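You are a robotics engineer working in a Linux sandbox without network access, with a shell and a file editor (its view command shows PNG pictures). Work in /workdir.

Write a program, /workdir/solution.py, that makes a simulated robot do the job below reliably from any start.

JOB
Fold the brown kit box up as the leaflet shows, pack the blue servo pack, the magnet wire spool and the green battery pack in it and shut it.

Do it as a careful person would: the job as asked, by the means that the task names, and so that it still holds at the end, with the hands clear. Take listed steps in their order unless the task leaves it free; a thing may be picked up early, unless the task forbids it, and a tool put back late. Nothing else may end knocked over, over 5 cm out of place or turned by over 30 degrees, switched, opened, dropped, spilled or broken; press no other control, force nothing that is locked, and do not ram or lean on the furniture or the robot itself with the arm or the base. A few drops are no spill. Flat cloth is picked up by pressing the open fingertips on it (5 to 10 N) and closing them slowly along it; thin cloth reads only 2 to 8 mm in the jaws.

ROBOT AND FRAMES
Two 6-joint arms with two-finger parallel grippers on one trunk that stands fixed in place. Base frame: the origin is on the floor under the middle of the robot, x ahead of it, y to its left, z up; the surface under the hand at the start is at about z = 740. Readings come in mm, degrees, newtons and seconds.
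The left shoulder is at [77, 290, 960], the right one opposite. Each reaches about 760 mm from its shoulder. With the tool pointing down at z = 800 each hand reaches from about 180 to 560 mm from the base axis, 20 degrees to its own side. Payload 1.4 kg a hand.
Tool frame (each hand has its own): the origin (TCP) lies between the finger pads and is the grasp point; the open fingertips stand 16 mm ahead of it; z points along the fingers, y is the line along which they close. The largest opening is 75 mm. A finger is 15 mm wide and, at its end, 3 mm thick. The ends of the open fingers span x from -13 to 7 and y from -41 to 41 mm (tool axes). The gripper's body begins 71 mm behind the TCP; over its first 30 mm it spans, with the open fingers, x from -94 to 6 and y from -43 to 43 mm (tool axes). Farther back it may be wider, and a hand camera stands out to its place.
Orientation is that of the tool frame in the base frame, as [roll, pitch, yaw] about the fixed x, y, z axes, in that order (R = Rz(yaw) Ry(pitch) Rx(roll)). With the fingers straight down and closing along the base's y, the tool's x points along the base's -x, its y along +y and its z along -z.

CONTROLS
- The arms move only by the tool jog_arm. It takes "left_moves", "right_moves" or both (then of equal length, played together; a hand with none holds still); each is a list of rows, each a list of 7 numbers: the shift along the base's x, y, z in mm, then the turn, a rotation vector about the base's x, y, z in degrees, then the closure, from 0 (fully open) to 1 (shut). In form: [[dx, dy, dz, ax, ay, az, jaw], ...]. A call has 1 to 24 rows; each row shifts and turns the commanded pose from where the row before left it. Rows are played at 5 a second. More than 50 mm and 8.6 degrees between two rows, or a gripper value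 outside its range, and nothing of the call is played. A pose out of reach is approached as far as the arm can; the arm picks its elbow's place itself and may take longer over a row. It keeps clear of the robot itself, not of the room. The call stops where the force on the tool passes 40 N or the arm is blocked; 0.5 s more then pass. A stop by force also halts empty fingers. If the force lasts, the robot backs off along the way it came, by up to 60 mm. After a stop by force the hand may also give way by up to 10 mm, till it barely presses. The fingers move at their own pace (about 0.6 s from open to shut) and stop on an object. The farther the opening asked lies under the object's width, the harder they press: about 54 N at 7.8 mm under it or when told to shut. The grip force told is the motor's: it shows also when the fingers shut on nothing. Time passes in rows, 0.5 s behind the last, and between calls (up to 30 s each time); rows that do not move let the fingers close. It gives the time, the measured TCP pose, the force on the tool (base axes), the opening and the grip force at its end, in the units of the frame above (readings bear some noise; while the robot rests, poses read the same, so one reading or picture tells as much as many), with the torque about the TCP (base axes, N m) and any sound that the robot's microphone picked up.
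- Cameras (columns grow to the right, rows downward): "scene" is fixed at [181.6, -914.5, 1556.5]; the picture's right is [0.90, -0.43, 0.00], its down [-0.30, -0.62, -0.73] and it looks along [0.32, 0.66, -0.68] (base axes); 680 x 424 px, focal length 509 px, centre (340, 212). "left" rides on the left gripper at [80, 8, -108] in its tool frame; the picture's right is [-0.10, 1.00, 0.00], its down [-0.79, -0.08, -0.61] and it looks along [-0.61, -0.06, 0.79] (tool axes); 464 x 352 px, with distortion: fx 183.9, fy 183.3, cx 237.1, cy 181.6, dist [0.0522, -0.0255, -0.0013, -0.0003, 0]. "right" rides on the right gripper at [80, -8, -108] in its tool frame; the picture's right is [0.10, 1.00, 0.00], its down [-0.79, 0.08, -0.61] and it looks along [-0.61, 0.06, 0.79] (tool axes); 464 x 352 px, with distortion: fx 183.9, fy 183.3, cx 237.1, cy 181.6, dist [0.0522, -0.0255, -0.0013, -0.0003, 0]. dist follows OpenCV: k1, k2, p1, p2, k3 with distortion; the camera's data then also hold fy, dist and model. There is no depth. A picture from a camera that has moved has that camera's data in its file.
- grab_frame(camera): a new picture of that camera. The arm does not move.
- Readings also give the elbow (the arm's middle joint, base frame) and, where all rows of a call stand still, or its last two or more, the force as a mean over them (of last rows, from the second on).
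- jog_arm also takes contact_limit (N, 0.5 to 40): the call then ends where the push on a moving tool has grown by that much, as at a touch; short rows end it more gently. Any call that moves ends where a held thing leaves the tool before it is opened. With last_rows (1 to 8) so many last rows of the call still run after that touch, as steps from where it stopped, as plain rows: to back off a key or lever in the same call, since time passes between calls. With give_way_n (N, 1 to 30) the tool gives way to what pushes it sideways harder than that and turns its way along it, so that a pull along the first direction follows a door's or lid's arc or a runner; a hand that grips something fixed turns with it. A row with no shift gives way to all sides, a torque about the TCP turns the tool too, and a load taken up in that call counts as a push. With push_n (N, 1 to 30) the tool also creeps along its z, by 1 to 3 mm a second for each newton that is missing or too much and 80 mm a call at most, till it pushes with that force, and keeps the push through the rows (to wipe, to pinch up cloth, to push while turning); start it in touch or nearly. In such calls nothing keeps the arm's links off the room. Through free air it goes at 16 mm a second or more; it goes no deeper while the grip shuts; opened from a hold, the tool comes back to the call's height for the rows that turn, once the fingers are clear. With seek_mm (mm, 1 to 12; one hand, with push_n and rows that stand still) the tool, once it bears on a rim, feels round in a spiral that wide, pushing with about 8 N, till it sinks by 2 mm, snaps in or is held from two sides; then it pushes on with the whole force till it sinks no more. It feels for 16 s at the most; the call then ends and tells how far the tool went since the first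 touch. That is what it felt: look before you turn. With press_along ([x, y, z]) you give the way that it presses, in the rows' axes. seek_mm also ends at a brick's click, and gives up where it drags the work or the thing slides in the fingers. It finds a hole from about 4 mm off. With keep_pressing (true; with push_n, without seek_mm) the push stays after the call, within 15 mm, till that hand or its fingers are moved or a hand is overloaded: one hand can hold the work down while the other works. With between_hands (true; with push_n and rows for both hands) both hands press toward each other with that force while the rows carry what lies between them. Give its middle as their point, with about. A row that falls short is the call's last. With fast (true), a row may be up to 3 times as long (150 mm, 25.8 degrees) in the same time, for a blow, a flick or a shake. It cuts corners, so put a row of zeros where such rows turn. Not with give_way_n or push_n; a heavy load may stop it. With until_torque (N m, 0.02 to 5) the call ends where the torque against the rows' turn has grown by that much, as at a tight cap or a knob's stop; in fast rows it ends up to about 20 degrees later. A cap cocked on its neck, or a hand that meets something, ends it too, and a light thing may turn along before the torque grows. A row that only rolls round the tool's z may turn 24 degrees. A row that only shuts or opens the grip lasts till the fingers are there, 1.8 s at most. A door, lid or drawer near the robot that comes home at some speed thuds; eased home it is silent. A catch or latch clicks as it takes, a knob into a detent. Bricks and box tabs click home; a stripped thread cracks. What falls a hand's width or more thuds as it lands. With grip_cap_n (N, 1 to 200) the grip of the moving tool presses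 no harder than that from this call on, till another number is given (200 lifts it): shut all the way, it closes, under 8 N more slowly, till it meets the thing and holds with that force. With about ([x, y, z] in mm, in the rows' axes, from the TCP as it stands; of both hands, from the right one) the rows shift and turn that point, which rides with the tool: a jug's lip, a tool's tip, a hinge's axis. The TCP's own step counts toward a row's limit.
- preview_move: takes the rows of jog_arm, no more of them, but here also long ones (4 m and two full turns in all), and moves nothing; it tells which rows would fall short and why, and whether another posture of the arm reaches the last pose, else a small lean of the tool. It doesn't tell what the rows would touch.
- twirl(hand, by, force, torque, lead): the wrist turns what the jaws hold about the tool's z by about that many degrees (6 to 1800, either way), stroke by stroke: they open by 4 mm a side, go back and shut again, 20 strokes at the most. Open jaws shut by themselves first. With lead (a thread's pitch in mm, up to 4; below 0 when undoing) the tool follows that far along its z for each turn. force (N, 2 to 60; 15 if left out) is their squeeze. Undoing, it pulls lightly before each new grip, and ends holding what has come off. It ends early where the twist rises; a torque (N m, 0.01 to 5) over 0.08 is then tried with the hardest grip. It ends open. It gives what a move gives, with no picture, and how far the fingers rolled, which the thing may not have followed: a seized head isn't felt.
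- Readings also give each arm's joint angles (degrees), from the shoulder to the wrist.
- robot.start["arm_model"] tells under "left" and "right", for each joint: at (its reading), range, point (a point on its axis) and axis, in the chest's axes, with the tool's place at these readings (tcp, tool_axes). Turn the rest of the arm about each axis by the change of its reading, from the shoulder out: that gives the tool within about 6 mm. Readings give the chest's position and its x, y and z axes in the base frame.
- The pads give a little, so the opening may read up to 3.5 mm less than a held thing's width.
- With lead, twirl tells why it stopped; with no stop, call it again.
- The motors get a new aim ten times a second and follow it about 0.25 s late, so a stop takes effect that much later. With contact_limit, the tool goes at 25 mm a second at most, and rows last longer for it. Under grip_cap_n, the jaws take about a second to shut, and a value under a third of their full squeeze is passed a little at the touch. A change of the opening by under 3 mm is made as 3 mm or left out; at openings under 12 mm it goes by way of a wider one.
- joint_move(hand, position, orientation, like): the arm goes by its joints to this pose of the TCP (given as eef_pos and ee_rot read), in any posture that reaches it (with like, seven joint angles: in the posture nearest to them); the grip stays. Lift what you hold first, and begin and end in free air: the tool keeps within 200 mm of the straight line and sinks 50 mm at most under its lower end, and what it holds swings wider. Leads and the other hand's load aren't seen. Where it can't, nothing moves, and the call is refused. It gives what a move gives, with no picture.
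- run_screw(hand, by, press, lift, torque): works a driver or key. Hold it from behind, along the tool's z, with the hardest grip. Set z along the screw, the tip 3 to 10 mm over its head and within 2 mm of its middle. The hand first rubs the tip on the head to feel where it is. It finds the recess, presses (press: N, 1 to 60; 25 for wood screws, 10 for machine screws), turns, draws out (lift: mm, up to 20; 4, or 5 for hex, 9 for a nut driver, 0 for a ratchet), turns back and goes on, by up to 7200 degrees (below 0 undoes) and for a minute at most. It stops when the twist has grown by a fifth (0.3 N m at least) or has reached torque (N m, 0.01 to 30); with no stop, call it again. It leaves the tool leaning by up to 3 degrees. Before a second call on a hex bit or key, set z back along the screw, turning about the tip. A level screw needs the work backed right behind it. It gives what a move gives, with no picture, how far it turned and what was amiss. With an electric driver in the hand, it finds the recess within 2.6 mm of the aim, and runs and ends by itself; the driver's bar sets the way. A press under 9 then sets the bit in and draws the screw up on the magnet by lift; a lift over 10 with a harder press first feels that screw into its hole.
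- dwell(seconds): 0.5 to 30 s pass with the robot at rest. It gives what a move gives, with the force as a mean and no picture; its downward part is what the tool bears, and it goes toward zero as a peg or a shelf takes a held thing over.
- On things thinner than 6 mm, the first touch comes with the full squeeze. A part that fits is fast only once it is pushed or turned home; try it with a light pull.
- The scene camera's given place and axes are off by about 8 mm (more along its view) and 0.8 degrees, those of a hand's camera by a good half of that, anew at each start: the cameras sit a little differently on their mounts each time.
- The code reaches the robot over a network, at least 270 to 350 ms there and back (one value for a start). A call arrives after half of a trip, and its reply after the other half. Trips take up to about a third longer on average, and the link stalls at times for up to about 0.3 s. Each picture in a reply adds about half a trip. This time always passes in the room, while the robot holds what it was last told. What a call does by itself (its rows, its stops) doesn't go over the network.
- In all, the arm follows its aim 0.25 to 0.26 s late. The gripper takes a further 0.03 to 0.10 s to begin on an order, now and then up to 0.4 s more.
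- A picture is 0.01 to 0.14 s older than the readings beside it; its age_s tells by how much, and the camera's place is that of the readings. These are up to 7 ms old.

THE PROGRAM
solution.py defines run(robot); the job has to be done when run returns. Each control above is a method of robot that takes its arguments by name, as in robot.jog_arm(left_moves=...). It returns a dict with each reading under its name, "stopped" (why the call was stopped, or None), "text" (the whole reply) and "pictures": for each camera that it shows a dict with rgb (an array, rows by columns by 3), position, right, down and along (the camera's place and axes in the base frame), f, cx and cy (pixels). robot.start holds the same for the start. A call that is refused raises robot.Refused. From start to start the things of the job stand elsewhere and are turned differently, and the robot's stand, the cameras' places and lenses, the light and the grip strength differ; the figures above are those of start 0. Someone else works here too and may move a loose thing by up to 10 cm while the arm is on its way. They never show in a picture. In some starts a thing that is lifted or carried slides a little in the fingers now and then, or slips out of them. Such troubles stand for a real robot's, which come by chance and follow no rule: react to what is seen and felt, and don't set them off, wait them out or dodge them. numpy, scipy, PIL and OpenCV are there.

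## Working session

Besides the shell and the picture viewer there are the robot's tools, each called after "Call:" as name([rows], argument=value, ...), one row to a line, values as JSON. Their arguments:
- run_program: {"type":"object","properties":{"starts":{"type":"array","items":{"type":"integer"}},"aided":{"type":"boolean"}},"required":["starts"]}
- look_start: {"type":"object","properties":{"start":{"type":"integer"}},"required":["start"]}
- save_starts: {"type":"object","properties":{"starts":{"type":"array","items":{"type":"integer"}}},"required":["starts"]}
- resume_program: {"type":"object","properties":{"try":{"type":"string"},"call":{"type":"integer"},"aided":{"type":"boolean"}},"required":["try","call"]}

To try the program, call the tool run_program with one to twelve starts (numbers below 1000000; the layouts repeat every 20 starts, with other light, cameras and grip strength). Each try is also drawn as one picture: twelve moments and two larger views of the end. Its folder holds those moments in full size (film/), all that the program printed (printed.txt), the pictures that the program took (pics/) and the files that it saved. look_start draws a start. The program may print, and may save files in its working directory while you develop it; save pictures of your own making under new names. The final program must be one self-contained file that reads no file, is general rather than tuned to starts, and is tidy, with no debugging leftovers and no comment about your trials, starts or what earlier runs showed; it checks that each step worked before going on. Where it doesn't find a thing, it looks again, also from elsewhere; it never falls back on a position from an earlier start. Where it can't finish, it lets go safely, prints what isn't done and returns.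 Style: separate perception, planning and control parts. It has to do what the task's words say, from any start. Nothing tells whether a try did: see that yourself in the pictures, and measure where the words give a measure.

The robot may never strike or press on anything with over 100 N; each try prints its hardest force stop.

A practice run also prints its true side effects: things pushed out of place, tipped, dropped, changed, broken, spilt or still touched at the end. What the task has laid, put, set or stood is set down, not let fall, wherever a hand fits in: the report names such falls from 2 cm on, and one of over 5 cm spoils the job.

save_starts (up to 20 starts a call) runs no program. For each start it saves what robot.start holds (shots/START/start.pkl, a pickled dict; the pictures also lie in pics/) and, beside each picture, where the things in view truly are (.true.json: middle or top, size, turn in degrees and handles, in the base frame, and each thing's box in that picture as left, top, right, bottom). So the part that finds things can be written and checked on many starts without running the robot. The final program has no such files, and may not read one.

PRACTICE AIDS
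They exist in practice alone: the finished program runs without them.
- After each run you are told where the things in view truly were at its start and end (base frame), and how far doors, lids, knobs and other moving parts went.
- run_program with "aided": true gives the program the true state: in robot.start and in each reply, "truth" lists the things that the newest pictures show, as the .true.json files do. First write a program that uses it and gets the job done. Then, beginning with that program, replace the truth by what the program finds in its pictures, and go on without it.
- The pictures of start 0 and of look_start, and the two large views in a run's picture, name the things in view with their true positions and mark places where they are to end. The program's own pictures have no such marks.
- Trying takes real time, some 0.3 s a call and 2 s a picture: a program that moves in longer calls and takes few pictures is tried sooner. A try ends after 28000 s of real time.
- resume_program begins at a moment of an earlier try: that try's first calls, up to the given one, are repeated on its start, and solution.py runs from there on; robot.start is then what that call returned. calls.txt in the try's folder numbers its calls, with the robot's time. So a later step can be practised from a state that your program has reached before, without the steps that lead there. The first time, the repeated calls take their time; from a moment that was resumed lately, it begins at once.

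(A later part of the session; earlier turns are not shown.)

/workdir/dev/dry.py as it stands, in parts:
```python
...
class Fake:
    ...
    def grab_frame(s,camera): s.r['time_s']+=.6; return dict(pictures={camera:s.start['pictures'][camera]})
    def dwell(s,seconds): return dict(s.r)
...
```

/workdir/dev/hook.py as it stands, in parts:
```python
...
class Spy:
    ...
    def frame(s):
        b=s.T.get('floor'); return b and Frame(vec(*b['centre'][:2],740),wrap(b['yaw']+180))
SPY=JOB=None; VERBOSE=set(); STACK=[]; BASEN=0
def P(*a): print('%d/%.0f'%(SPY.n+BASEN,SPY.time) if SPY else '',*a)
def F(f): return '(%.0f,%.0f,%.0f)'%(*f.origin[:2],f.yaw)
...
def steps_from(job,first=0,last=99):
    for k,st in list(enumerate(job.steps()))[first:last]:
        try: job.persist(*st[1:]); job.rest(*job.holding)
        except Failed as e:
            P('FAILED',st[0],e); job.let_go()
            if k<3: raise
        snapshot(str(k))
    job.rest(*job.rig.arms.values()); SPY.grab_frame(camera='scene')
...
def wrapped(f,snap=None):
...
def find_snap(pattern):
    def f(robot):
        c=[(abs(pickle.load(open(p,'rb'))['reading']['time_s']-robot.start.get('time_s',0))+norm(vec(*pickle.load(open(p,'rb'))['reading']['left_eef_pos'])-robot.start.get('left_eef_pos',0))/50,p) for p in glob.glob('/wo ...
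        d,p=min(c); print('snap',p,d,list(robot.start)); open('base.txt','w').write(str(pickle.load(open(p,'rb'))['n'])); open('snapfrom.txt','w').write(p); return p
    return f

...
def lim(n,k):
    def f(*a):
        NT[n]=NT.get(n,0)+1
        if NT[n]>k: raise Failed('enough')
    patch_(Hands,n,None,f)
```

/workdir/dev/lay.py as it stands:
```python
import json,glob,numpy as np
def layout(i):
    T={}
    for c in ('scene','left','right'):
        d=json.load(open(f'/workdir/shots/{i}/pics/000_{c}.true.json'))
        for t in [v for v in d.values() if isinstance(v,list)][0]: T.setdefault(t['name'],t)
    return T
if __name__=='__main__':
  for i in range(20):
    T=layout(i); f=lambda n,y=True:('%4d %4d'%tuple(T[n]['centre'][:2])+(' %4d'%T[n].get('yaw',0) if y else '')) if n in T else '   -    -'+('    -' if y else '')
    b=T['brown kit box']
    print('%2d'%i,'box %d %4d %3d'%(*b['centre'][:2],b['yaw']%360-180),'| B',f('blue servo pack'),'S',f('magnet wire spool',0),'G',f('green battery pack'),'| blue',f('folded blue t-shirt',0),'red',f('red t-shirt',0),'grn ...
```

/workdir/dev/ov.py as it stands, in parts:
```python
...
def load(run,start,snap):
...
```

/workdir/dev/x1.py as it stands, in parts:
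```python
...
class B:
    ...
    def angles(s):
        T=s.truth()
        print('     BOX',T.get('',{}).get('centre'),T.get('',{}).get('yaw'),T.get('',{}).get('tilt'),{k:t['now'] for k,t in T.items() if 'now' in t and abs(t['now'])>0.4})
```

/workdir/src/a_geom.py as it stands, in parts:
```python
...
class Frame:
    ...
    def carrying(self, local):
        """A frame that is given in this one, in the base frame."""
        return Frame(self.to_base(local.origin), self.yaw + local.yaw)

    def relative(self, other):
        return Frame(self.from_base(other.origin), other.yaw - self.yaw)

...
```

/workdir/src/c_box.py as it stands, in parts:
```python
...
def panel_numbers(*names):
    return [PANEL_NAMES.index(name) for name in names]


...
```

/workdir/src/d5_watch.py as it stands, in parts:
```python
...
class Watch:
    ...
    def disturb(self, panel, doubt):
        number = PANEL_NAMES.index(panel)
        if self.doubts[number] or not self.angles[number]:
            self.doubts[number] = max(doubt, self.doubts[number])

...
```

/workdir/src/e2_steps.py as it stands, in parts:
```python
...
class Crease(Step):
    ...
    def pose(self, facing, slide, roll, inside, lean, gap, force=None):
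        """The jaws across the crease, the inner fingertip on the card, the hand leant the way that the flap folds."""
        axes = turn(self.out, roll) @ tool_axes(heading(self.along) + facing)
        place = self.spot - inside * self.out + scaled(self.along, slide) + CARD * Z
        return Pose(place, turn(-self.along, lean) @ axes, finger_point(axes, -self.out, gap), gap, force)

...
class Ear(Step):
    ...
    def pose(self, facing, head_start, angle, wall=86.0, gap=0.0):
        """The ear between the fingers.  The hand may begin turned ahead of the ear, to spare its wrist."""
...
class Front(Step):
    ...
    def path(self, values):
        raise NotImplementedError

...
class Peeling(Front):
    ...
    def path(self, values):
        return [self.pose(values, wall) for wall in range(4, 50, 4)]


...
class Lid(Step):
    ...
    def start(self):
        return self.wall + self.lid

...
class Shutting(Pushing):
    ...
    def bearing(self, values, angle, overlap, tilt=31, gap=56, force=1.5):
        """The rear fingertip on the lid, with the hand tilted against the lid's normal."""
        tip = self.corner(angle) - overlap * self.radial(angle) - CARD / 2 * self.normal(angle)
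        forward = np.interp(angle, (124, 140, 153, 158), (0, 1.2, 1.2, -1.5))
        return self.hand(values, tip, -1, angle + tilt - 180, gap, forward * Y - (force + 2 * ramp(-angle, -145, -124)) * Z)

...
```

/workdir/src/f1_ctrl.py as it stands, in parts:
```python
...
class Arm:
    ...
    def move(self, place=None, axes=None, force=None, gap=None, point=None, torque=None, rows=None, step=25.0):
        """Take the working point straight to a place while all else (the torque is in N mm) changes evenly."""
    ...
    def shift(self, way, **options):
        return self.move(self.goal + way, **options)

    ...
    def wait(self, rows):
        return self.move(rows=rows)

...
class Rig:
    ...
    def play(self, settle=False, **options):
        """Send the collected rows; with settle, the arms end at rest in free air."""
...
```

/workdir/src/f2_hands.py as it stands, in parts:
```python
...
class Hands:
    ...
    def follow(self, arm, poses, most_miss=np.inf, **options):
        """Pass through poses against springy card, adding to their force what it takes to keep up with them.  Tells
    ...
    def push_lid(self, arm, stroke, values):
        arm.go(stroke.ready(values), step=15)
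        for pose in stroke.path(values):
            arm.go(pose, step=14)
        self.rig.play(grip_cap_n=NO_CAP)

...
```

```bash
cd /workdir; cat > solution.py <<'EOF'
exec(open('/workdir/dev/hook.py').read())
lim('shut_lid',1); lim('raise_lid',2); lim('pick_up',8)
def resumed(job):
    a=job.rig['right']; a.lag_up,a.lag_down,a.unsure=JOINT_FRICTION.copy(),-JOINT_FRICTION,True
    job.watch.angles[panel_numbers('near wing','far wing')]=97; job.watch.disturb('flap',6)
    steps_from(job,5)
def run(robot):
    (wrapped(resumed,find_snap('071_start*/snap_4.pkl')) if robot.start.get('time_s',0)>5 else wrapped(steps_from))(robot)
def _shut(self, arm, stroke, values):
    rig=self.rig; f0=arm.frame; T0=SPY.frame()
    def now(n): return SPY.T.get(n,{}).get('now',0)
    def B(a,d,t,g,f=1.5,fy=0.5):
        p=stroke.bearing(values,a,d,t,g); p.force=fy*Y-f*Z; return p
    def go(tag,*a,rows=3,**k):
        arm.go(B(*a,**k),rows=rows).wait(1); rig.play()
        P(tag,a,'e',(arm.tip-arm.goal).round(0)[1:],'w%.0f G%.0f'%(arm.width,rig.reading['right_finger_force']),'flap %.0f lid %.0f bw %.0f'%(now('flap'),now('lid'),now('back wall')),'box',F(T0.relative(SPY.frame())) if T0 else '')
    def reref():
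        if T0: arm.frame=f0.carrying(T0.relative(SPY.frame()))
    self.push_lid(arm, stroke, values)
    self.follow(arm,[stroke.bearing(values,*p) for p in stroke.course[:5]])
    V={'A':[(50,24,75),(50,25,69),(50,27,63),(50,29,58),(50,31,53),(50,32,49)],
       'B':[(48,27,75),(48,27,68),(48,27,62),(48,27,57),(48,27,52),(48,27,48)],
       'C':[(45,30,75),(45,33,69),(45,36,63),(45,39,58),(45,41,54),(45,43,50)],
       'D':[(40,38,75),(41,41,68),(42,45,62),(42,49,57),(42,53,53),(42,55,50)]}
    for k,v in V.items():
        reref(); go(k+'0',153,v[0][0]-4,14,75,rows=5,fy=1.2)
        for p in v: go(k,153,*p)
        SPY.grab_frame(camera='right')
        go(k+'x',153,v[-1][0],v[-1][1]-8,75,rows=4)
    v=V['C']; reref(); go('Z0',153,v[0][0]-4,14,75,rows=5,fy=1.2)
    for p in v[:-1]: go('Z',153,*p)
    for a,t in ((157,40),(161,39),(164,38)): go('Z',a,45,t,53)
    SPY.grab_frame(camera='right')
    for g,t in ((53,36),(49,34),(45,32)): go('S',166,45,t,g,f=8,fy=0)
    SPY.grab_frame(camera='right')
    for a,t,g in ((168,22,48),(172,10,52),(176,-4,58),(180,-6,58)): go('P',a,45,t,g,f=5,fy=0)
    go('P',180,45,-6,58,f=10,fy=1)
    arm.move(force=ZERO).shift(12 * Z).shift(50 * Z); rig.play(); P('off',now('flap'),now('lid'),now('back wall'))
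    rig.robot.dwell(seconds=3);  P('off',now('flap'),now('lid'),now('back wall')); SPY.grab_frame(camera='right')
    arm.go(stroke.pose(values, 100, 10)); rig.play(settle=True)
Hands.shut_lid=_shut
EOF
python dev/dry.py "[12]" 2>&1 | tail -8 | cut -c1-900; tail -8 /tmp/dry/12/out.txt | cut -c1-200; grep -n "LIFT_LID" -A3 runs/080_start12/out.txt runs/079_start12/out.txt runs/078_start12/out.txt | cut -c1-180
```

```text
12 (368,70,-2) 9>17 | (348,58,-16) -14>14 | (378,93,-7) -12>23 | (265,118,29) -42>20 | (285,11,15) -3>24 | end  cpu 45  t=364/941
355/927 P (172, 45, 10, 52) e [ -2. -12.] w52 G0 flap 0 lid 0 bw 0 box 
356/929 P (176, 45, -4, 58) e [ -6. -12.] w58 G0 flap 0 lid 0 bw 0 box 
357/931 P (180, 45, -6, 58) e [ -4. -12.] w58 G0 flap 0 lid 0 bw 0 box 
358/933 P (180, 45, -6, 58) e [ -4. -24.] w58 G0 flap 0 lid 0 bw 0 box 
359/934 off 0 0 0
360/934 off 0 0 0
362/938 == snapshot 9
364/941 end  cpu 45
runs/080_start12/out.txt:9:416/957 LIFT_LID  r 0 -3 -9 room 24
runs/080_start12/out.txt-10-422/974  see r m0.98/111 (274,94,26) z+1 T(282,96,27) bw 15/16(2) flap 49/51(2)
runs/080_start12/out.txt-11-424/979  see r m0.77/67 (270,91,26) z+0 T(283,96,27) 
runs/080_start12/out.txt-12-424/979 RAISE_LID  r 0 -1 -4 room 24
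--
runs/079_start12/out.txt:9:416/958 LIFT_LID  r 0 -1 -4 room 24
runs/079_start12/out.txt-10-422/976  see r m0.99/112 (300,38,23) z+0 T(311,43,24) bw 16/16(2) flap 56/59(2)
runs/079_start12/out.txt-11-424/980  see r m0.85/57 (302,43,22) z-1 T(311,43,24) 
runs/079_start12/out.txt-12-424/980 RAISE_LID  r 0 12 -10 room 24
--
runs/078_start12/out.txt:9:416/958 LIFT_LID  r 0 -3 -6 room 24
runs/078_start12/out.txt-10-422/975  see r m0.99/111 (318,46,21) z+1 T(327,51,22) bw 16/17(2) flap 57/60(2)
runs/078_start12/out.txt-11-424/979  see r m0.98/98 (314,44,21) z+0 T(327,51,22) 
runs/078_start12/out.txt-12-424/979 RAISE_LID  r 0 5 -8 room 24
```

Call:
resume_program(try="071_start12", call=404, aided=true)

```text
start 12: the program ran to its end; ended at 1239 s after 146 calls; force stops 0; side effects: none; picture: runs/081_start12/film.png
truly, at the start (base frame, mm): brown kit box middle [298.0, 78.0, 741.0], turned -145.0 degrees; blue servo pack middle [551.0, 172.0, 752.0], turned 88.0 degrees; brown kit box inside top [299.0, 77.0, 743.0], turned -145.0 degrees; magnet wire spool middle [535.0, 24.0, 751.0], turned -67.0 degrees; green battery pack middle [553.0, -116.0, 751.0], turned 123.0 degrees; brown kit box right back ear middle [266.0, -65.0, 741.0], turned to 0.0 degrees (shut 90.0, open 0.0); brown kit box right lid wing middle [330.0, -139.0, 741.0], turned to 0.0 degrees (shut 90.0, open 0.0); brown kit box right side middle [209.0, 16.0, 741.0], turned to -0.0 degrees (shut 90.0, open 0.0); brown kit box back wall middle [355.0, -3.0, 741.0], turned to -0.0 degrees (shut 90.0, open 0.0); brown kit box lid middle [409.0, -80.0, 741.0], turned to 0.0 degrees (shut 90.0, open 0.0); brown kit box front wall middle [241.0, 160.0, 741.0], turned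 to -0.0 degrees (shut 90.0, open 0.0); brown kit box wall top middle [225.0, 183.0, 741.0], turned to -0.0 degrees (shut 90.0, open 0.0); brown kit box left front ear middle [329.0, 223.0, 741.0], turned to -0.0 degrees (shut 90.0, open 0.0); brown kit box inner wall middle [209.0, 205.0, 741.0], turned to 0.0 degrees (shut 90.0, open 0.0); brown kit box left side middle [387.0, 140.0, 741.0], turned to -0.0 degrees (shut 90.0, open 0.0); brown kit box right front ear middle [151.0, 99.0, 741.0], turned to -0.0 degrees (shut 90.0, open 0.0)
truly, at the end (base frame, mm): brown kit box middle [313.0, 42.0, 741.0], turned -160.0 degrees; blue servo pack middle [296.0, 5.0, 755.0], turned 22.0 degrees; brown kit box inside top [314.0, 40.0, 743.0], turned -160.0 degrees; magnet wire spool middle [351.0, 51.0, 754.0], turned -51.0 degrees; green battery pack middle [276.0, 60.0, 754.0], turned 16.0 degrees; red t-shirt middle [295.0, 402.0, 775.0], its own corners (two of the hem, then the upper outer ends) [[249.0, 396.0, 743.0], [290.0, 389.0, 741.0], [341.0, 333.0, 741.0], [275.0, 504.0, 741.0]], the middle of its top edge [348.0, 416.0, 747.0], 20% lying open; folded blue t-shirt middle [346.0, -350.0, 771.0], turned -89.0 degrees; folded blue t-shirt middle [349.0, -346.0, 750.0], turned -91.0 degrees; brown kit box wall top middle [288.0, 109.0, 791.0], turned to 85.6 degrees (shut 90.0, open 0.0); brown kit box front wall middle [287.0, 112.0, 766.0], turned to 89.4 degrees (shut 90.0, open 0.0); brown kit box inner wall middle [290.0, 106.0, 767.0], turned to 93.6 degrees (shut 90.0, open 0.0); brown kit box lid flap middle [291.0, 101.0, 764.0], turned to 84.7 degrees (shut 90.0, open 0.0); blue tray middle [279.0, -570.0, 757.0], turned -90.0 degrees; green t-shirt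 middle [553.0, 415.0, 775.0], its own corners (two of the hem, then the upper outer ends) [[598.0, 420.0, 743.0], [557.0, 427.0, 741.0], [507.0, 487.0, 741.0], [573.0, 313.0, 741.0]], the middle of its top edge [499.0, 401.0, 747.0], 20% lying open; brown kit box left side middle [392.0, 71.0, 766.0], turned to 89.8 degrees (shut 90.0, open 0.0); brown kit box right back ear middle [285.0, -45.0, 766.0], turned to 89.7 degrees (shut 90.0, open 0.0)
truly, parts that move: brown kit box right back ear turns from 90 (shut) to 0 (open) degrees: 0 at the start, 0 to 90.3 on the way, 89.7 at the end; brown kit box right lid wing turns from 90 (shut) to 0 (open) degrees: 0 at the start, 0 to 97.2 on the way, 95.6 at the end; brown kit box right side turns from 90 (shut) to 0 (open) degrees: -0 at the start, -0 to 89.7 on the way, 89.7 at the end; brown kit box back wall turns from 90 (shut) to 0 (open) degrees: -0 at the start, -0 to 90.5 on the way, 87.6 at the end; brown kit box lid turns from 90 (shut) to 0 (open) degrees: 0 at the start, -0.4 to 95 on the way, 95 at the end; brown kit box front wall turns from 90 (shut) to 0 (open) degrees: -0 at the start, -0 to 90.5 on the way, 89.4 at the end; brown kit box wall top turns from 90 (shut) to 0 (open) degrees: -0 at the start, -0 to 86.7 on the way, 85.6 at the end; brown kit box left front ear turns from 90 (shut) to 0 (open) degrees: -0 at the start, -0 to -0 on the way, -0 at the end
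```

```bash
cd /workdir; sed -n '/SHUT_LID\|snapshot 8/,$p' runs/081_start12/out.txt | cut -c1-150; python dev/rp.py 081 12 485 640 bw,lid,flap 2>&1 | sed 's/^\([0-9]*\) l n[^F]*F\[[^]]*\]/\1 /' | cut -c1-62 | awk 'NR%2==1' | head -30
```

```text
465/1080 == snapshot 8
465/1080 station (271,96,25) -> (281,21,18) 7>24 1s
469/1090  see l m0.93/107 (274,93,26) z+2 T(282,96,27) 
469/1090 TOW  l ['far side', (90.0), 180] -0 0 room 24
472/1101  see l m0.95/120 (281,21,18) z+4 T(290,26,19) 
475/1109  see r m0.99/136 (279,24,18) z+2 T(290,26,19) 
477/1113  see r m0.94/83 (274,20,18) z-1 T(290,26,19) 
486/1131 A0 (153, 46, 14, 75) e [2. 1.] w75 G0 flap 60 lid 64 bw 90 box (-0,-1,0)
487/1133 A (153, 50, 24, 75) e [6. 4.] w75 G0 flap 60 lid 63 bw 90 box (-0,-1,0)
488/1135 A (153, 50, 25, 69) e [6. 4.] w68 G0 flap 60 lid 63 bw 90 box (-0,-1,0)
489/1137 A (153, 50, 27, 63) e [7. 4.] w62 G0 flap 65 lid 64 bw 90 box (-0,-1,0)
490/1139 A (153, 50, 29, 58) e [9. 3.] w59 G0 flap 68 lid 65 bw 90 box (-0,-1,0)
491/1141 A (153, 50, 31, 53) e [10.  4.] w52 G0 flap 73 lid 66 bw 89 box (-0,-1,0)
492/1142 A (153, 50, 32, 49) e [11.  4.] w49 G0 flap 74 lid 69 bw 87 box (-0,-1,0)
494/1145 Ax (153, 50, 24, 75) e [ 4. -1.] w75 G0 flap 61 lid 66 bw 90 box (-0,-1,0)
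495/1147 B0 (153, 44, 14, 75) e [4. 0.] w75 G0 flap 60 lid 65 bw 90 box (-0,-1,0)
496/1148 B (153, 48, 27, 75) e [5. 3.] w75 G0 flap 60 lid 64 bw 89 box (1,-1,0)
497/1151 B (153, 48, 27, 68) e [5. 3.] w67 G0 flap 60 lid 64 bw 90 box (1,-1,0)
498/1152 B (153, 48, 27, 62) e [7. 2.] w62 G0 flap 61 lid 66 bw 90 box (1,-1,0)
499/1154 B (153, 48, 27, 57) e [8. 1.] w56 G0 flap 62 lid 68 bw 90 box (1,-1,0)
500/1156 B (153, 48, 27, 52) e [11.  1.] w53 G0 flap 64 lid 68 bw 90 box (1,-1,0)
501/1158 B (153, 48, 27, 48) e [12.  0.] w47 G1 flap 66 lid 70 bw 88 box (1,-1,0)
503/1160 Bx (153, 48, 19, 75) e [3. 0.] w75 G0 flap 60 lid 65 bw 90 box (1,-1,0)
504/1163 C0 (153, 41, 14, 75) e [6. 1.] w75 G0 flap 60 lid 65 bw 90 box (1,-1,0)
505/1164 C (153, 45, 30, 75) e [7. 3.] w75 G0 flap 60 lid 66 bw 89 box (1,-1,0)
506/1166 C (153, 45, 33, 69) e [6. 3.] w69 G1 flap 61 lid 66 bw 89 box (1,-1,0)
507/1168 C (153, 45, 36, 63) e [8. 3.] w63 G0 flap 65 lid 66 bw 89 box (1,-1,0)
508/1169 C (153, 45, 39, 58) e [10.  2.] w60 G0 flap 69 lid 68 bw 88 box (1,-1,0)
509/1171 C (153, 45, 41, 54) e [10.  3.] w54 G0 flap 73 lid 70 bw 86 box (1,-1,0)
510/1172 C (153, 45, 43, 50) e [12.  2.] w51 G0 flap 74 lid 72 bw 85 box (1,-1,0)
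512/1175 Cx (153, 45, 35, 75) e [ 4. -2.] w75 G0 flap 61 lid 68 bw 90 box (-1,-3,0)
513/1177 D0 (153, 36, 14, 75) e [4. 1.] w75 G0 flap 60 lid 65 bw 90 box (-1,-3,0)
514/1179 D (153, 40, 38, 75) e [7. 2.] w75 G0 flap 60 lid 68 bw 88 box (-1,-3,0)
515/1181 D (153, 41, 41, 68) e [5. 3.] w67 G0 flap 60 lid 67 bw 88 box (-1,-3,0)
517/1184 D (153, 42, 45, 62) e [1. 8.] w62 G4 flap 74 lid 68 bw 84 box (-1,-3,0)
518/1185 D (153, 42, 49, 57) e [15.  4.] w61 G26 flap 73 lid 62 bw 90 box (16,2,-1)
519/1187 D (153, 42, 53, 53) e [10.  4.] w58 G38 flap 79 lid 68 bw 84 box (17,3,-1)
520/1188 D (153, 42, 55, 50) e [8. 7.] w56 G37 flap 85 lid 67 bw 84 box (18,2,-1)
522/1191 Dx (153, 42, 47, 75) e [ 3. -7.] w75 G0 flap 60 lid 69 bw 90 box (10,-1,0)
523/1193 Z0 (153, 41, 14, 75) e [-25.  19.] w75 G0 flap 57 lid 55 bw 81 box (11,1,-1)
524/1194 Z (153, 45, 30, 75) e [-6. 11.] w75 G0 flap 58 lid 61 bw 85 box (12,1,-2)
526/1198 Z (153, 45, 33, 69) e [-8. 12.] w70 G8 flap 70 lid 62 bw 82 box (13,2,-2)
527/1200 Z (153, 45, 36, 63) e [-11.  15.] w64 G8 flap 83 lid 60 bw 82 box (14,1,-2)
528/1201 Z (153, 45, 39, 58) e [-14.  17.] w59 G9 flap 94 lid 59 bw 81 box (14,1,-2)
529/1203 Z (153, 45, 41, 54) e [-15.  19.] w56 G10 flap 100 lid 58 bw 81 box (14,1,-2)
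531/1206 Z (157, 45, 40, 53) e [3. 4.] w54 G1 flap 100 lid 71 bw 85 box (22,4,-2)
532/1208 Z (161, 45, 39, 53) e [15.  1.] w53 G1 flap 91 lid 73 bw 89 box (31,10,-3)
533/1210 Z (164, 45, 38, 53) e [20.  5.] w54 G2 flap 90 lid 73 bw 90 box (38,13,-3)
535/1212 S (166, 45, 36, 53) e [32.  7.] w54 G5 flap 85 lid 75 bw 88 box (57,24,-3)
536/1213 S (166, 45, 34, 49) e [29.  8.] w50 G6 flap 88 lid 76 bw 87 box (56,24,-3)
537/1215 S (166, 45, 32, 45) e [18. -4.] w46 G1 flap 92 lid 84 bw 87 box (39,13,0)
539/1217 P (168, 45, 22, 48) e [ 6. -9.] w49 G0 flap 90 lid 88 bw 87 box (29,6,2)
540/1219 P (172, 45, 10, 52) e [ 1. -8.] w51 G0 flap 88 lid 92 bw 87 box (28,5,2)
541/1220 P (176, 45, -4, 58) e [-4. -7.] w58 G1 flap 85 lid 95 bw 88 box (27,8,1)
542/1222 P (180, 45, -6, 58) e [-3. -2.] w58 G0 flap 85 lid 95 bw 88 box (27,8,1)
543/1224 P (180, 45, -6, 58) e [-3. -3.] w58 G0 flap 85 lid 95 bw 88 box (27,8,1)
544/1225 off 84.7 95.0 87.6
545/1229 off 84.7 95.0 87.6
548/1232  see r m0.94/172 (304,41,19) z+1 T(313,42,20) bw 89/88(2) lid 86/95(2) flap 90/85(0)
548/1232 == snapshot 9
550/1238 end wt=86 fw=89 iw=94 flap=85 nfe=90 fs=90 cpu 19
485 r n2 [-11 21 101][-10 77 98] z[0 -2] w56/56 G1 F[-5 -4 -0]
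487 r n4 [-10 11 98][-9 86 103] z[1 4] w75/75 G0 F[-4 -5 1] (2
489 r n4 [-11 13 98][-9 75 99] z[1 1] w62/63 G0 F[-5 -5 1] (29
491 r n4 [-10 16 98][-9 68 97] z[1 -2] w52/53 G0 F[-5 -5 0] (2
494 r n5 [-10 9 93][-9 84 97] z[1 3] w75/75 G0 F[5 4 0] (290,2
496 r n4 [-10 12 98][-8 87 100] z[1 1] w75/75 G0 F[-4 -4 0] (2
498 r n4 [-8 15 97][-7 77 98] z[1 1] w62/62 G0 F[5 4 1] (291,2
500 r n4 [-8 18 96][-8 71 97] z[2 1] w53/52 G0 F[3 4 0] (291,2
503 r n5 [-12 10 95][-11 85 105] z[0 7] w75/75 G0 F[5 3 0] (29
505 r n4 [-8 17 100][-7 92 98] z[1 -2] w75/75 G0 F[-5 -5 0] (2
507 r n4 [-9 18 99][-7 80 92] z[1 -7] w63/63 G0 F[-5 -5 0] (29
509 r n4 [-9 20 99][-7 73 88] z[1 -12] w54/54 G0 F[-5 -5 0] (2
512 r n5 [-9 15 94][-8 90 84] z[0 -8] w75/75 G0 F[5 6 0] (290,
514 r n5 [-9 22 100][-8 96 88] z[1 -9] w75/75 G0 F[-5 -5 -1] (
516 r n4 [-9 13 106][-7 72 88] z[1 -18] w62/62 G5 F[1 1 2] (29
518 r n4 [-9 21 103][-8 79 83] z[6 -18] w61/57 G26 F[-11 -11 4
520 r n4 [-9 12 106][-7 64 84] z[9 -23] w56/50 G37 F[-2 1 12] 
523 r n6 [-24 -13 117][-23 61 128] z[0 8] w75/75 G0 F[2 0 11] 
525 r n4 [-26 -7 112][-26 63 103] z[-1 -7] w70/69 G5 F[1 1 4] 
527 r n4 [-26 -6 112][-26 57 98] z[-1 -12] w64/63 G8 F[-7 -6 4
529 r n4 [-25 -10 115][-26 44 99] z[-1 -17] w56/54 G10 F[-6 -7
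531 r n1 [-24 9 95][-25 60 79] z[1 -17] w54/53 G1 F[1 2 3] (30
533 r n4 [-23 20 85][-24 71 70] z[6 -16] w54/53 G2 F[-9 -10 4]
536 r n4 [-23 18 85][-22 67 73] z[10 -13] w50/49 G6 F[5 5 10] 
539 r n4 [-27 18 65][-25 66 56] z[1 -10] w49/48 G0 F[7 6 1] (3
541 r n4 [-28 7 53][-26 65 59] z[0 6] w58/58 G1 F[5 3 1] (313,
543 r n4 [-30 9 51][-27 67 56] z[-0 5] w58/58 G0 F[-1 -3 9] (3
547 r n8 [-28 -76 172][-26 -34 208] z[2 40] w55/56 G0 F[4 0 0]
```

```bash
cd /workdir; cat src/b_kin.py; cat > /tmp/j.py <<'EOF'
import sys; sys.path.insert(0,'/workdir/dev')
from data import *
d=glob.glob('/workdir/runs/%03d_start%s'%(int(sys.argv[1]),sys.argv[2]))[0]; log=pickle.load(open(d+'/log.pkl','rb')); base=int(open(d+'/base.txt').read()) if os.path.exists(d+'/base.txt') else 0
h=sys.argv[5] if sys.argv[5:] else 'right'
for i in range(int(sys.argv[3]),int(sys.argv[4])):
    k,kw,r=log[i-base]
    if k=='jog_arm' and kw.get(h+'_moves'): print(i,r[h+'_joint angles'],r[h+'_eef_pos'],r[h+'_elbow'],r[h+'_contact_force'],[v for a,v in r.items() if 'allow' in a or 'reach' in a])
EOF
python /tmp/j.py 081 12 512 542 | cut -c1-260
```

```text
# =====================================================================================================
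# The arms: kinematics, compliance and the room they take up.  All of it works on stacks of poses.
# =====================================================================================================

HANDS = ("left", "right")
SHOULDER = {"left": vec(60, 300, 960), "right": vec(60, -300, 960)}
WRIST_TO_TCP = vec(44, 0, 166.25)
UPPER_ARM, FOREARM, WRIST_LINK = vec(0, 0, 264), vec(-60, 0, 245), vec(0, 0, 74)
JOINT_LOW, JOINT_HIGH = vec(-140, -88, 2, -88, -88, -118), vec(140, 118, 175, 88, 88, 118)
JOINT_STIFFNESS = vec(76, 76, 76, 13, 13, 10)       # N m / rad
JOINT_FRICTION = vec(0.25, 1.2, 0.8, 0.9, 0.55, 0.5)  # lag in degrees
FINGERTIP, HEEL = vec(4, 0, 16), vec(-93, 0, -60)
FULL_GAP = 75.0
SHELF_FRONT, SHELF_BOTTOM, SHELF_TOP = 160.0, 792.0, 864.0

# Balls that outline an arm: link (0 tool, 1 and 2 wrist, 3 forearm, 4 upper arm), centre in its axes, radius.
BALL_PAIRS = [(0, -5, 40, 29, 6), (0, 6, 51, -29, 6), (0, 1, 60, -66, 5), (0, -54, 55, -28, 3), (0, -95, 14, -101, 3),
              (0, -52, 63, -76, 3), (0, -91, 59, -59, 5), (0, -21, 30, -23, 6), (2, -84, 20, -4, 12),
              (2, -9, 19, -71, 29), (3, -15, 27, -12, 21), (3, 63, 21, -242, 37), (3, 15, 42, -215, 40)]
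BALL_SINGLES = [(0, -16, 7, -115, 17), (0, -44, -2, -92, 10), (0, 95, 2, -125, 10), (0, 39, -4, -127, 4),
                (0, 90, -4, -107, 4), (0, -89, 8, -62, 8), (1, -3, 1, 12, 30), (1, -4, -1, -15, 29), (2, 11, 0, 32, 21),
                (2, -68, 0, 11, 29), (2, -67, -1, -21, 31), (2, 0, 0, -58, 46), (2, -39, 0, -29, 31),
                (3, -13, 1, 6, 32), (3, -2, 0, -32, 43), (3, 0, 0, -89, 35), (3, 0, 0, -135, 32), (3, 0, 0, -185, 30),
                (4, 3, 0, -54, 45), (4, 2, 1, -110, 36)]
BALLS = np.vstack([BALL_PAIRS, np.multiply(BALL_PAIRS, [1, 1, -1, 1, 1]), BALL_SINGLES]).astype(float)
BEHIND_FINGERS = (BALLS[:, 0] > 0) | (BALLS[:, 3] < -50)
BALL_REACH = (BALLS[:, 4:] + BALLS[:, 4]).astype(np.float32)


class Chain:
    """The kinematics of one arm.  q are joint angles as the motors read them; the true ones differ by offsets."""

    def __init__(self, hand, offsets=0.0):
        self.hand, self.shoulder, self.offsets = hand, SHOULDER[hand], offsets

    def joints(self, position, axes):
        return self.solve(position, axes)[0]

    def solve(self, position, axes):
        """Joint angles for TCP poses, and roughly how many mm are left to the end of the arm's range.  That ends short of
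        the straight arm, where the joints' friction reads as a great force."""
        wrist = position - apply(axes, WRIST_TO_TCP) - self.shoulder
        swing = heading(wrist)
        m = turn(Z, -swing) @ axes
        pitch = np.degrees(np.arctan2(m[..., 0, 2], m[..., 2, 2])) % 360
        r = norm(wrist[..., :2]) - 20 - WRIST_LINK[2] * sin(pitch)
        z = wrist[..., 2] - WRIST_LINK[2] * cos(pitch)
        upper, fore = norm(UPPER_ARM), norm(FOREARM)
        bend = np.arccos(np.clip((r * r + z * z - upper ** 2 - fore ** 2) / (2 * upper * fore), -1, 1))
        lift = np.degrees(np.arctan2(r, z) - np.arctan2(fore * np.sin(bend), upper + fore * np.cos(bend)))
        elbow = np.degrees(bend + np.arctan2(-FOREARM[0], FOREARM[2]))
        q = np.stack([swing, lift, elbow, pitch - lift - elbow, -np.degrees(np.arcsin(np.clip(m[..., 1, 2], -1, 1))),
                      np.degrees(np.arctan2(m[..., 1, 0], m[..., 1, 1]))], -1) - self.offsets
        stretch = np.interp(upper + fore - np.hypot(r, z), (-500, 0, 8, 24, 500), (-500, -16, -10, 14, 500))
        return q, np.minimum(stretch, joint_room(q))

    def links(self, q):
        """Places and axes of the six joints' links, from the shoulder out."""
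        q = q + self.offsets
        axes = [turn(Z, q[..., 0])]
        for axis, k in ((Y, 1), (Y, 2), (Y, 3), (X, 4), (Z, 5)):
            axes.append(axes[-1] @ turn(axis, q[..., k]))
        places = [self.shoulder + 0 * q[..., :3]]
        for link, offset in zip(axes, (20 * X, UPPER_ARM, FOREARM, WRIST_LINK, ZERO)):
            places.append(places[-1] + apply(link, offset))
        return places, axes

    def tcp(self, q):
        places, axes = self.links(q)
        return places[5] + apply(axes[5], WRIST_TO_TCP), axes[5]

    def deflection(self, q, point, force, torque=ZERO):
        """How far the joints' aim has to lie beyond q for the hand to push with this force at this place."""
        places, axes = self.links(q)
        torques = [np.sum(link[..., k] * (np.cross(point - place, force) + torque), -1)
                   for place, link, k in zip(places, axes, (2, 1, 1, 1, 0, 2))]
        return np.degrees(np.stack(torques, -1) / 1000 / JOINT_STIFFNESS)

    def balls(self, q):
        places, axes = self.links(q)
        origins = np.stack([places[5] + apply(axes[5], WRIST_TO_TCP), places[4], places[4], places[3], places[2]], -2)
        link = BALLS[:, 0].astype(int)
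        return origins[..., link, :] + apply(np.stack(axes[:0:-1], -3)[..., link, :, :], BALLS[:, 1:4])


def joint_room(q):
    return 2 * np.minimum(q - JOINT_LOW, JOINT_HIGH - q).min(-1)


def read_pose(reading, hand):
    return vec(*reading[hand + "_eef_pos"]), Rotation.from_euler("xyz", reading[hand + "_ee_rot"], degrees=True).as_matrix()


def room_to_shelf(centres):
    ahead = np.maximum(centres[..., 0] - SHELF_FRONT, -20)
    beside = np.maximum(centres[..., 2] - SHELF_TOP, SHELF_BOTTOM - centres[..., 2])
    gap = np.where(beside > 0, np.hypot(np.maximum(ahead, 0), beside), np.maximum(ahead, beside))
    return (gap - BALLS[:, 4]).min(-1)


def room_between(a, b):
    """Between the balls of two arms; their last centimetre counts threefold."""
    a, b = ((centres - SHOULDER["left"]).astype(np.float32) for centres in (a, b))
    square = (a * a).sum(-1)[..., :, None] + (b * b).sum(-1)[..., None, :] - 2 * a @ np.swapaxes(b, -1, -2)
    gap = (np.sqrt(np.abs(square)) - BALL_REACH).min((-1, -2))
    return np.minimum(gap - 8, 3 * (gap - 10))
512 [61.1, 54.8, 0.0, 55.9, 70.6, 95.8, 39.1] [266.6, 95.9, 840.5] [174.1, -94.0, 1112.0] [2.8, 7.3, 0.1] [[80.0, -160.0]]
513 [55.3, 39.2, 0.0, 79.3, 49.8, 79.4, 33.8] [266.4, 95.0, 864.8] [166.0, -146.1, 1165.2] [3.8, 3.7, -0.9] [[80.0, -160.0]]
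514 [62.2, 56.0, 0.0, 52.5, 73.2, 97.3, 40.5] [263.2, 101.5, 845.7] [171.1, -88.9, 1107.9] [-2.9, -6.4, -1.1] [[70.0, -160.0]]
515 [62.4, 58.5, 0.0, 48.3, 77.4, 99.3, 41.4] [265.5, 95.7, 844.3] [174.1, -82.9, 1098.0] [-2.5, -4.0, 0.0] [[70.0, -160.0]]
516 [62.9, 61.6, 0.0, 42.9, 83.1, 103.2, 42.7] [268.2, 87.8, 846.3] [175.0, -75.1, 1086.0] [0.8, 0.9, 2.4] [[70.0, -160.0]]
517 [63.1, 61.6, 0.0, 43.0, 83.0, 103.1, 42.7] [267.2, 88.8, 845.3] [173.9, -74.9, 1085.0] [-2.6, -7.3, 1.6] [[40.0, -130.0], [70.0, -90.0]]
518 [64.2, 65.2, 0.0, 36.2, 83.6, 107.1, 44.0] [277.3, 104.9, 842.9] [173.1, -66.0, 1071.0] [-7.6, -13.7, 3.8] [[70.0, 0.0]]
519 [64.8, 65.3, 0.0, 37.0, 83.8, 110.5, 44.4] [280.8, 99.2, 841.3] [170.9, -65.1, 1070.8] [-8.9, -17.1, 7.0] [[70.0, 0.0]]
520 [65.1, 64.8, 0.0, 37.6, 84.2, 112.5, 44.6] [282.1, 95.9, 844.3] [168.9, -65.0, 1072.1] [-2.2, 0.3, 11.5] [[70.0, 0.0]]
522 [64.0, 63.5, 0.0, 43.2, 81.3, 102.4, 42.9] [260.0, 94.7, 828.6] [172.1, -70.0, 1078.0] [2.3, 8.2, -0.4] [[70.0, -160.0]]
523 [53.5, 36.9, 0.0, 79.2, 55.1, 83.0, 32.2] [277.0, 66.8, 877.8] [165.7, -156.1, 1171.2] [1.9, 0.9, 11.4] [[80.0, -150.0]]
524 [58.3, 47.4, 0.0, 65.3, 65.4, 90.9, 37.2] [269.1, 84.0, 858.3] [172.9, -118.1, 1139.1] [-4.8, -6.4, 3.8] [[80.0, -160.0]]
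525 [58.8, 49.3, 0.0, 61.7, 70.1, 94.4, 37.8] [271.3, 75.9, 859.2] [173.9, -112.0, 1132.1] [0.3, 1.2, 3.5] [[80.0, -160.0]]
526 [59.2, 52.4, 0.0, 57.5, 72.5, 94.8, 38.3] [271.6, 81.0, 854.3] [177.0, -103.0, 1121.0] [-4.0, -6.7, 4.2] [[110.0, -130.0], [80.0, -160.0]]
527 [59.8, 54.1, 0.0, 54.3, 76.3, 97.7, 39.1] [272.8, 75.4, 855.4] [178.1, -98.0, 1115.1] [-4.5, -7.8, 4.4] [[80.0, -160.0]]
528 [60.3, 56.4, 0.0, 50.6, 80.1, 100.2, 39.9] [273.9, 71.1, 855.6] [179.1, -92.0, 1106.0] [-4.5, -8.4, 4.5] [[80.0, -160.0]]
529 [60.6, 58.0, 0.0, 47.8, 82.8, 101.8, 40.4] [274.8, 68.4, 855.8] [180.2, -86.9, 1100.1] [-3.4, -8.1, 5.2] [[70.0, -160.0]]
530 [61.9, 63.8, 0.0, 40.7, 82.9, 102.2, 41.3] [275.6, 89.7, 836.4] [180.9, -72.9, 1077.0] [1.7, 2.6, 1.1] [[70.0, -160.0]]
531 [62.0, 63.9, 0.0, 40.7, 82.7, 102.2, 41.4] [275.0, 90.1, 836.1] [181.0, -73.0, 1075.8] [0.3, 2.6, 2.6] [[100.0, -130.0], [70.0, -160.0]]
532 [62.9, 67.8, 0.0, 34.5, 83.0, 103.3, 42.3] [278.8, 106.9, 827.8] [180.1, -65.0, 1060.0] [-5.1, -10.1, 0.9] [[70.0, -10.0]]
533 [63.4, 69.0, 0.0, 31.8, 82.7, 105.2, 42.8] [283.9, 114.8, 827.8] [178.9, -61.9, 1055.0] [-5.5, -11.9, 4.0] [[70.0, 0.0]]
535 [63.5, 71.6, 0.0, 25.9, 81.6, 106.5, 43.0] [296.5, 133.0, 828.3] [181.1, -58.1, 1043.1] [-3.8, -6.1, 13.3] [[70.0, -10.0]]
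536 [63.0, 67.5, 0.0, 33.4, 77.8, 106.1, 42.8] [297.9, 128.0, 830.9] [179.9, -65.0, 1060.9] [3.8, 6.7, 9.8] [[70.0, -30.0]]
537 [62.4, 65.3, 0.0, 41.1, 76.4, 102.8, 42.0] [283.6, 109.8, 817.5] [180.0, -69.9, 1070.0] [2.3, 2.9, 2.2] [[70.0, -160.0]]
539 [60.7, 59.0, 0.0, 54.7, 68.2, 98.1, 39.2] [277.6, 96.9, 811.4] [179.8, -85.0, 1095.8] [3.9, 8.3, 1.1] [[80.0, -160.0]]
540 [58.4, 53.2, 0.0, 65.7, 58.6, 92.3, 36.2] [278.9, 93.5, 809.6] [181.1, -103.0, 1117.9] [3.5, 5.9, 1.1] [[80.0, -160.0]]
541 [55.6, 47.6, 0.0, 76.6, 48.4, 85.0, 33.3] [280.5, 89.4, 810.0] [181.1, -123.0, 1138.0] [3.9, 4.4, 1.5] [[80.0, -150.0]]
```

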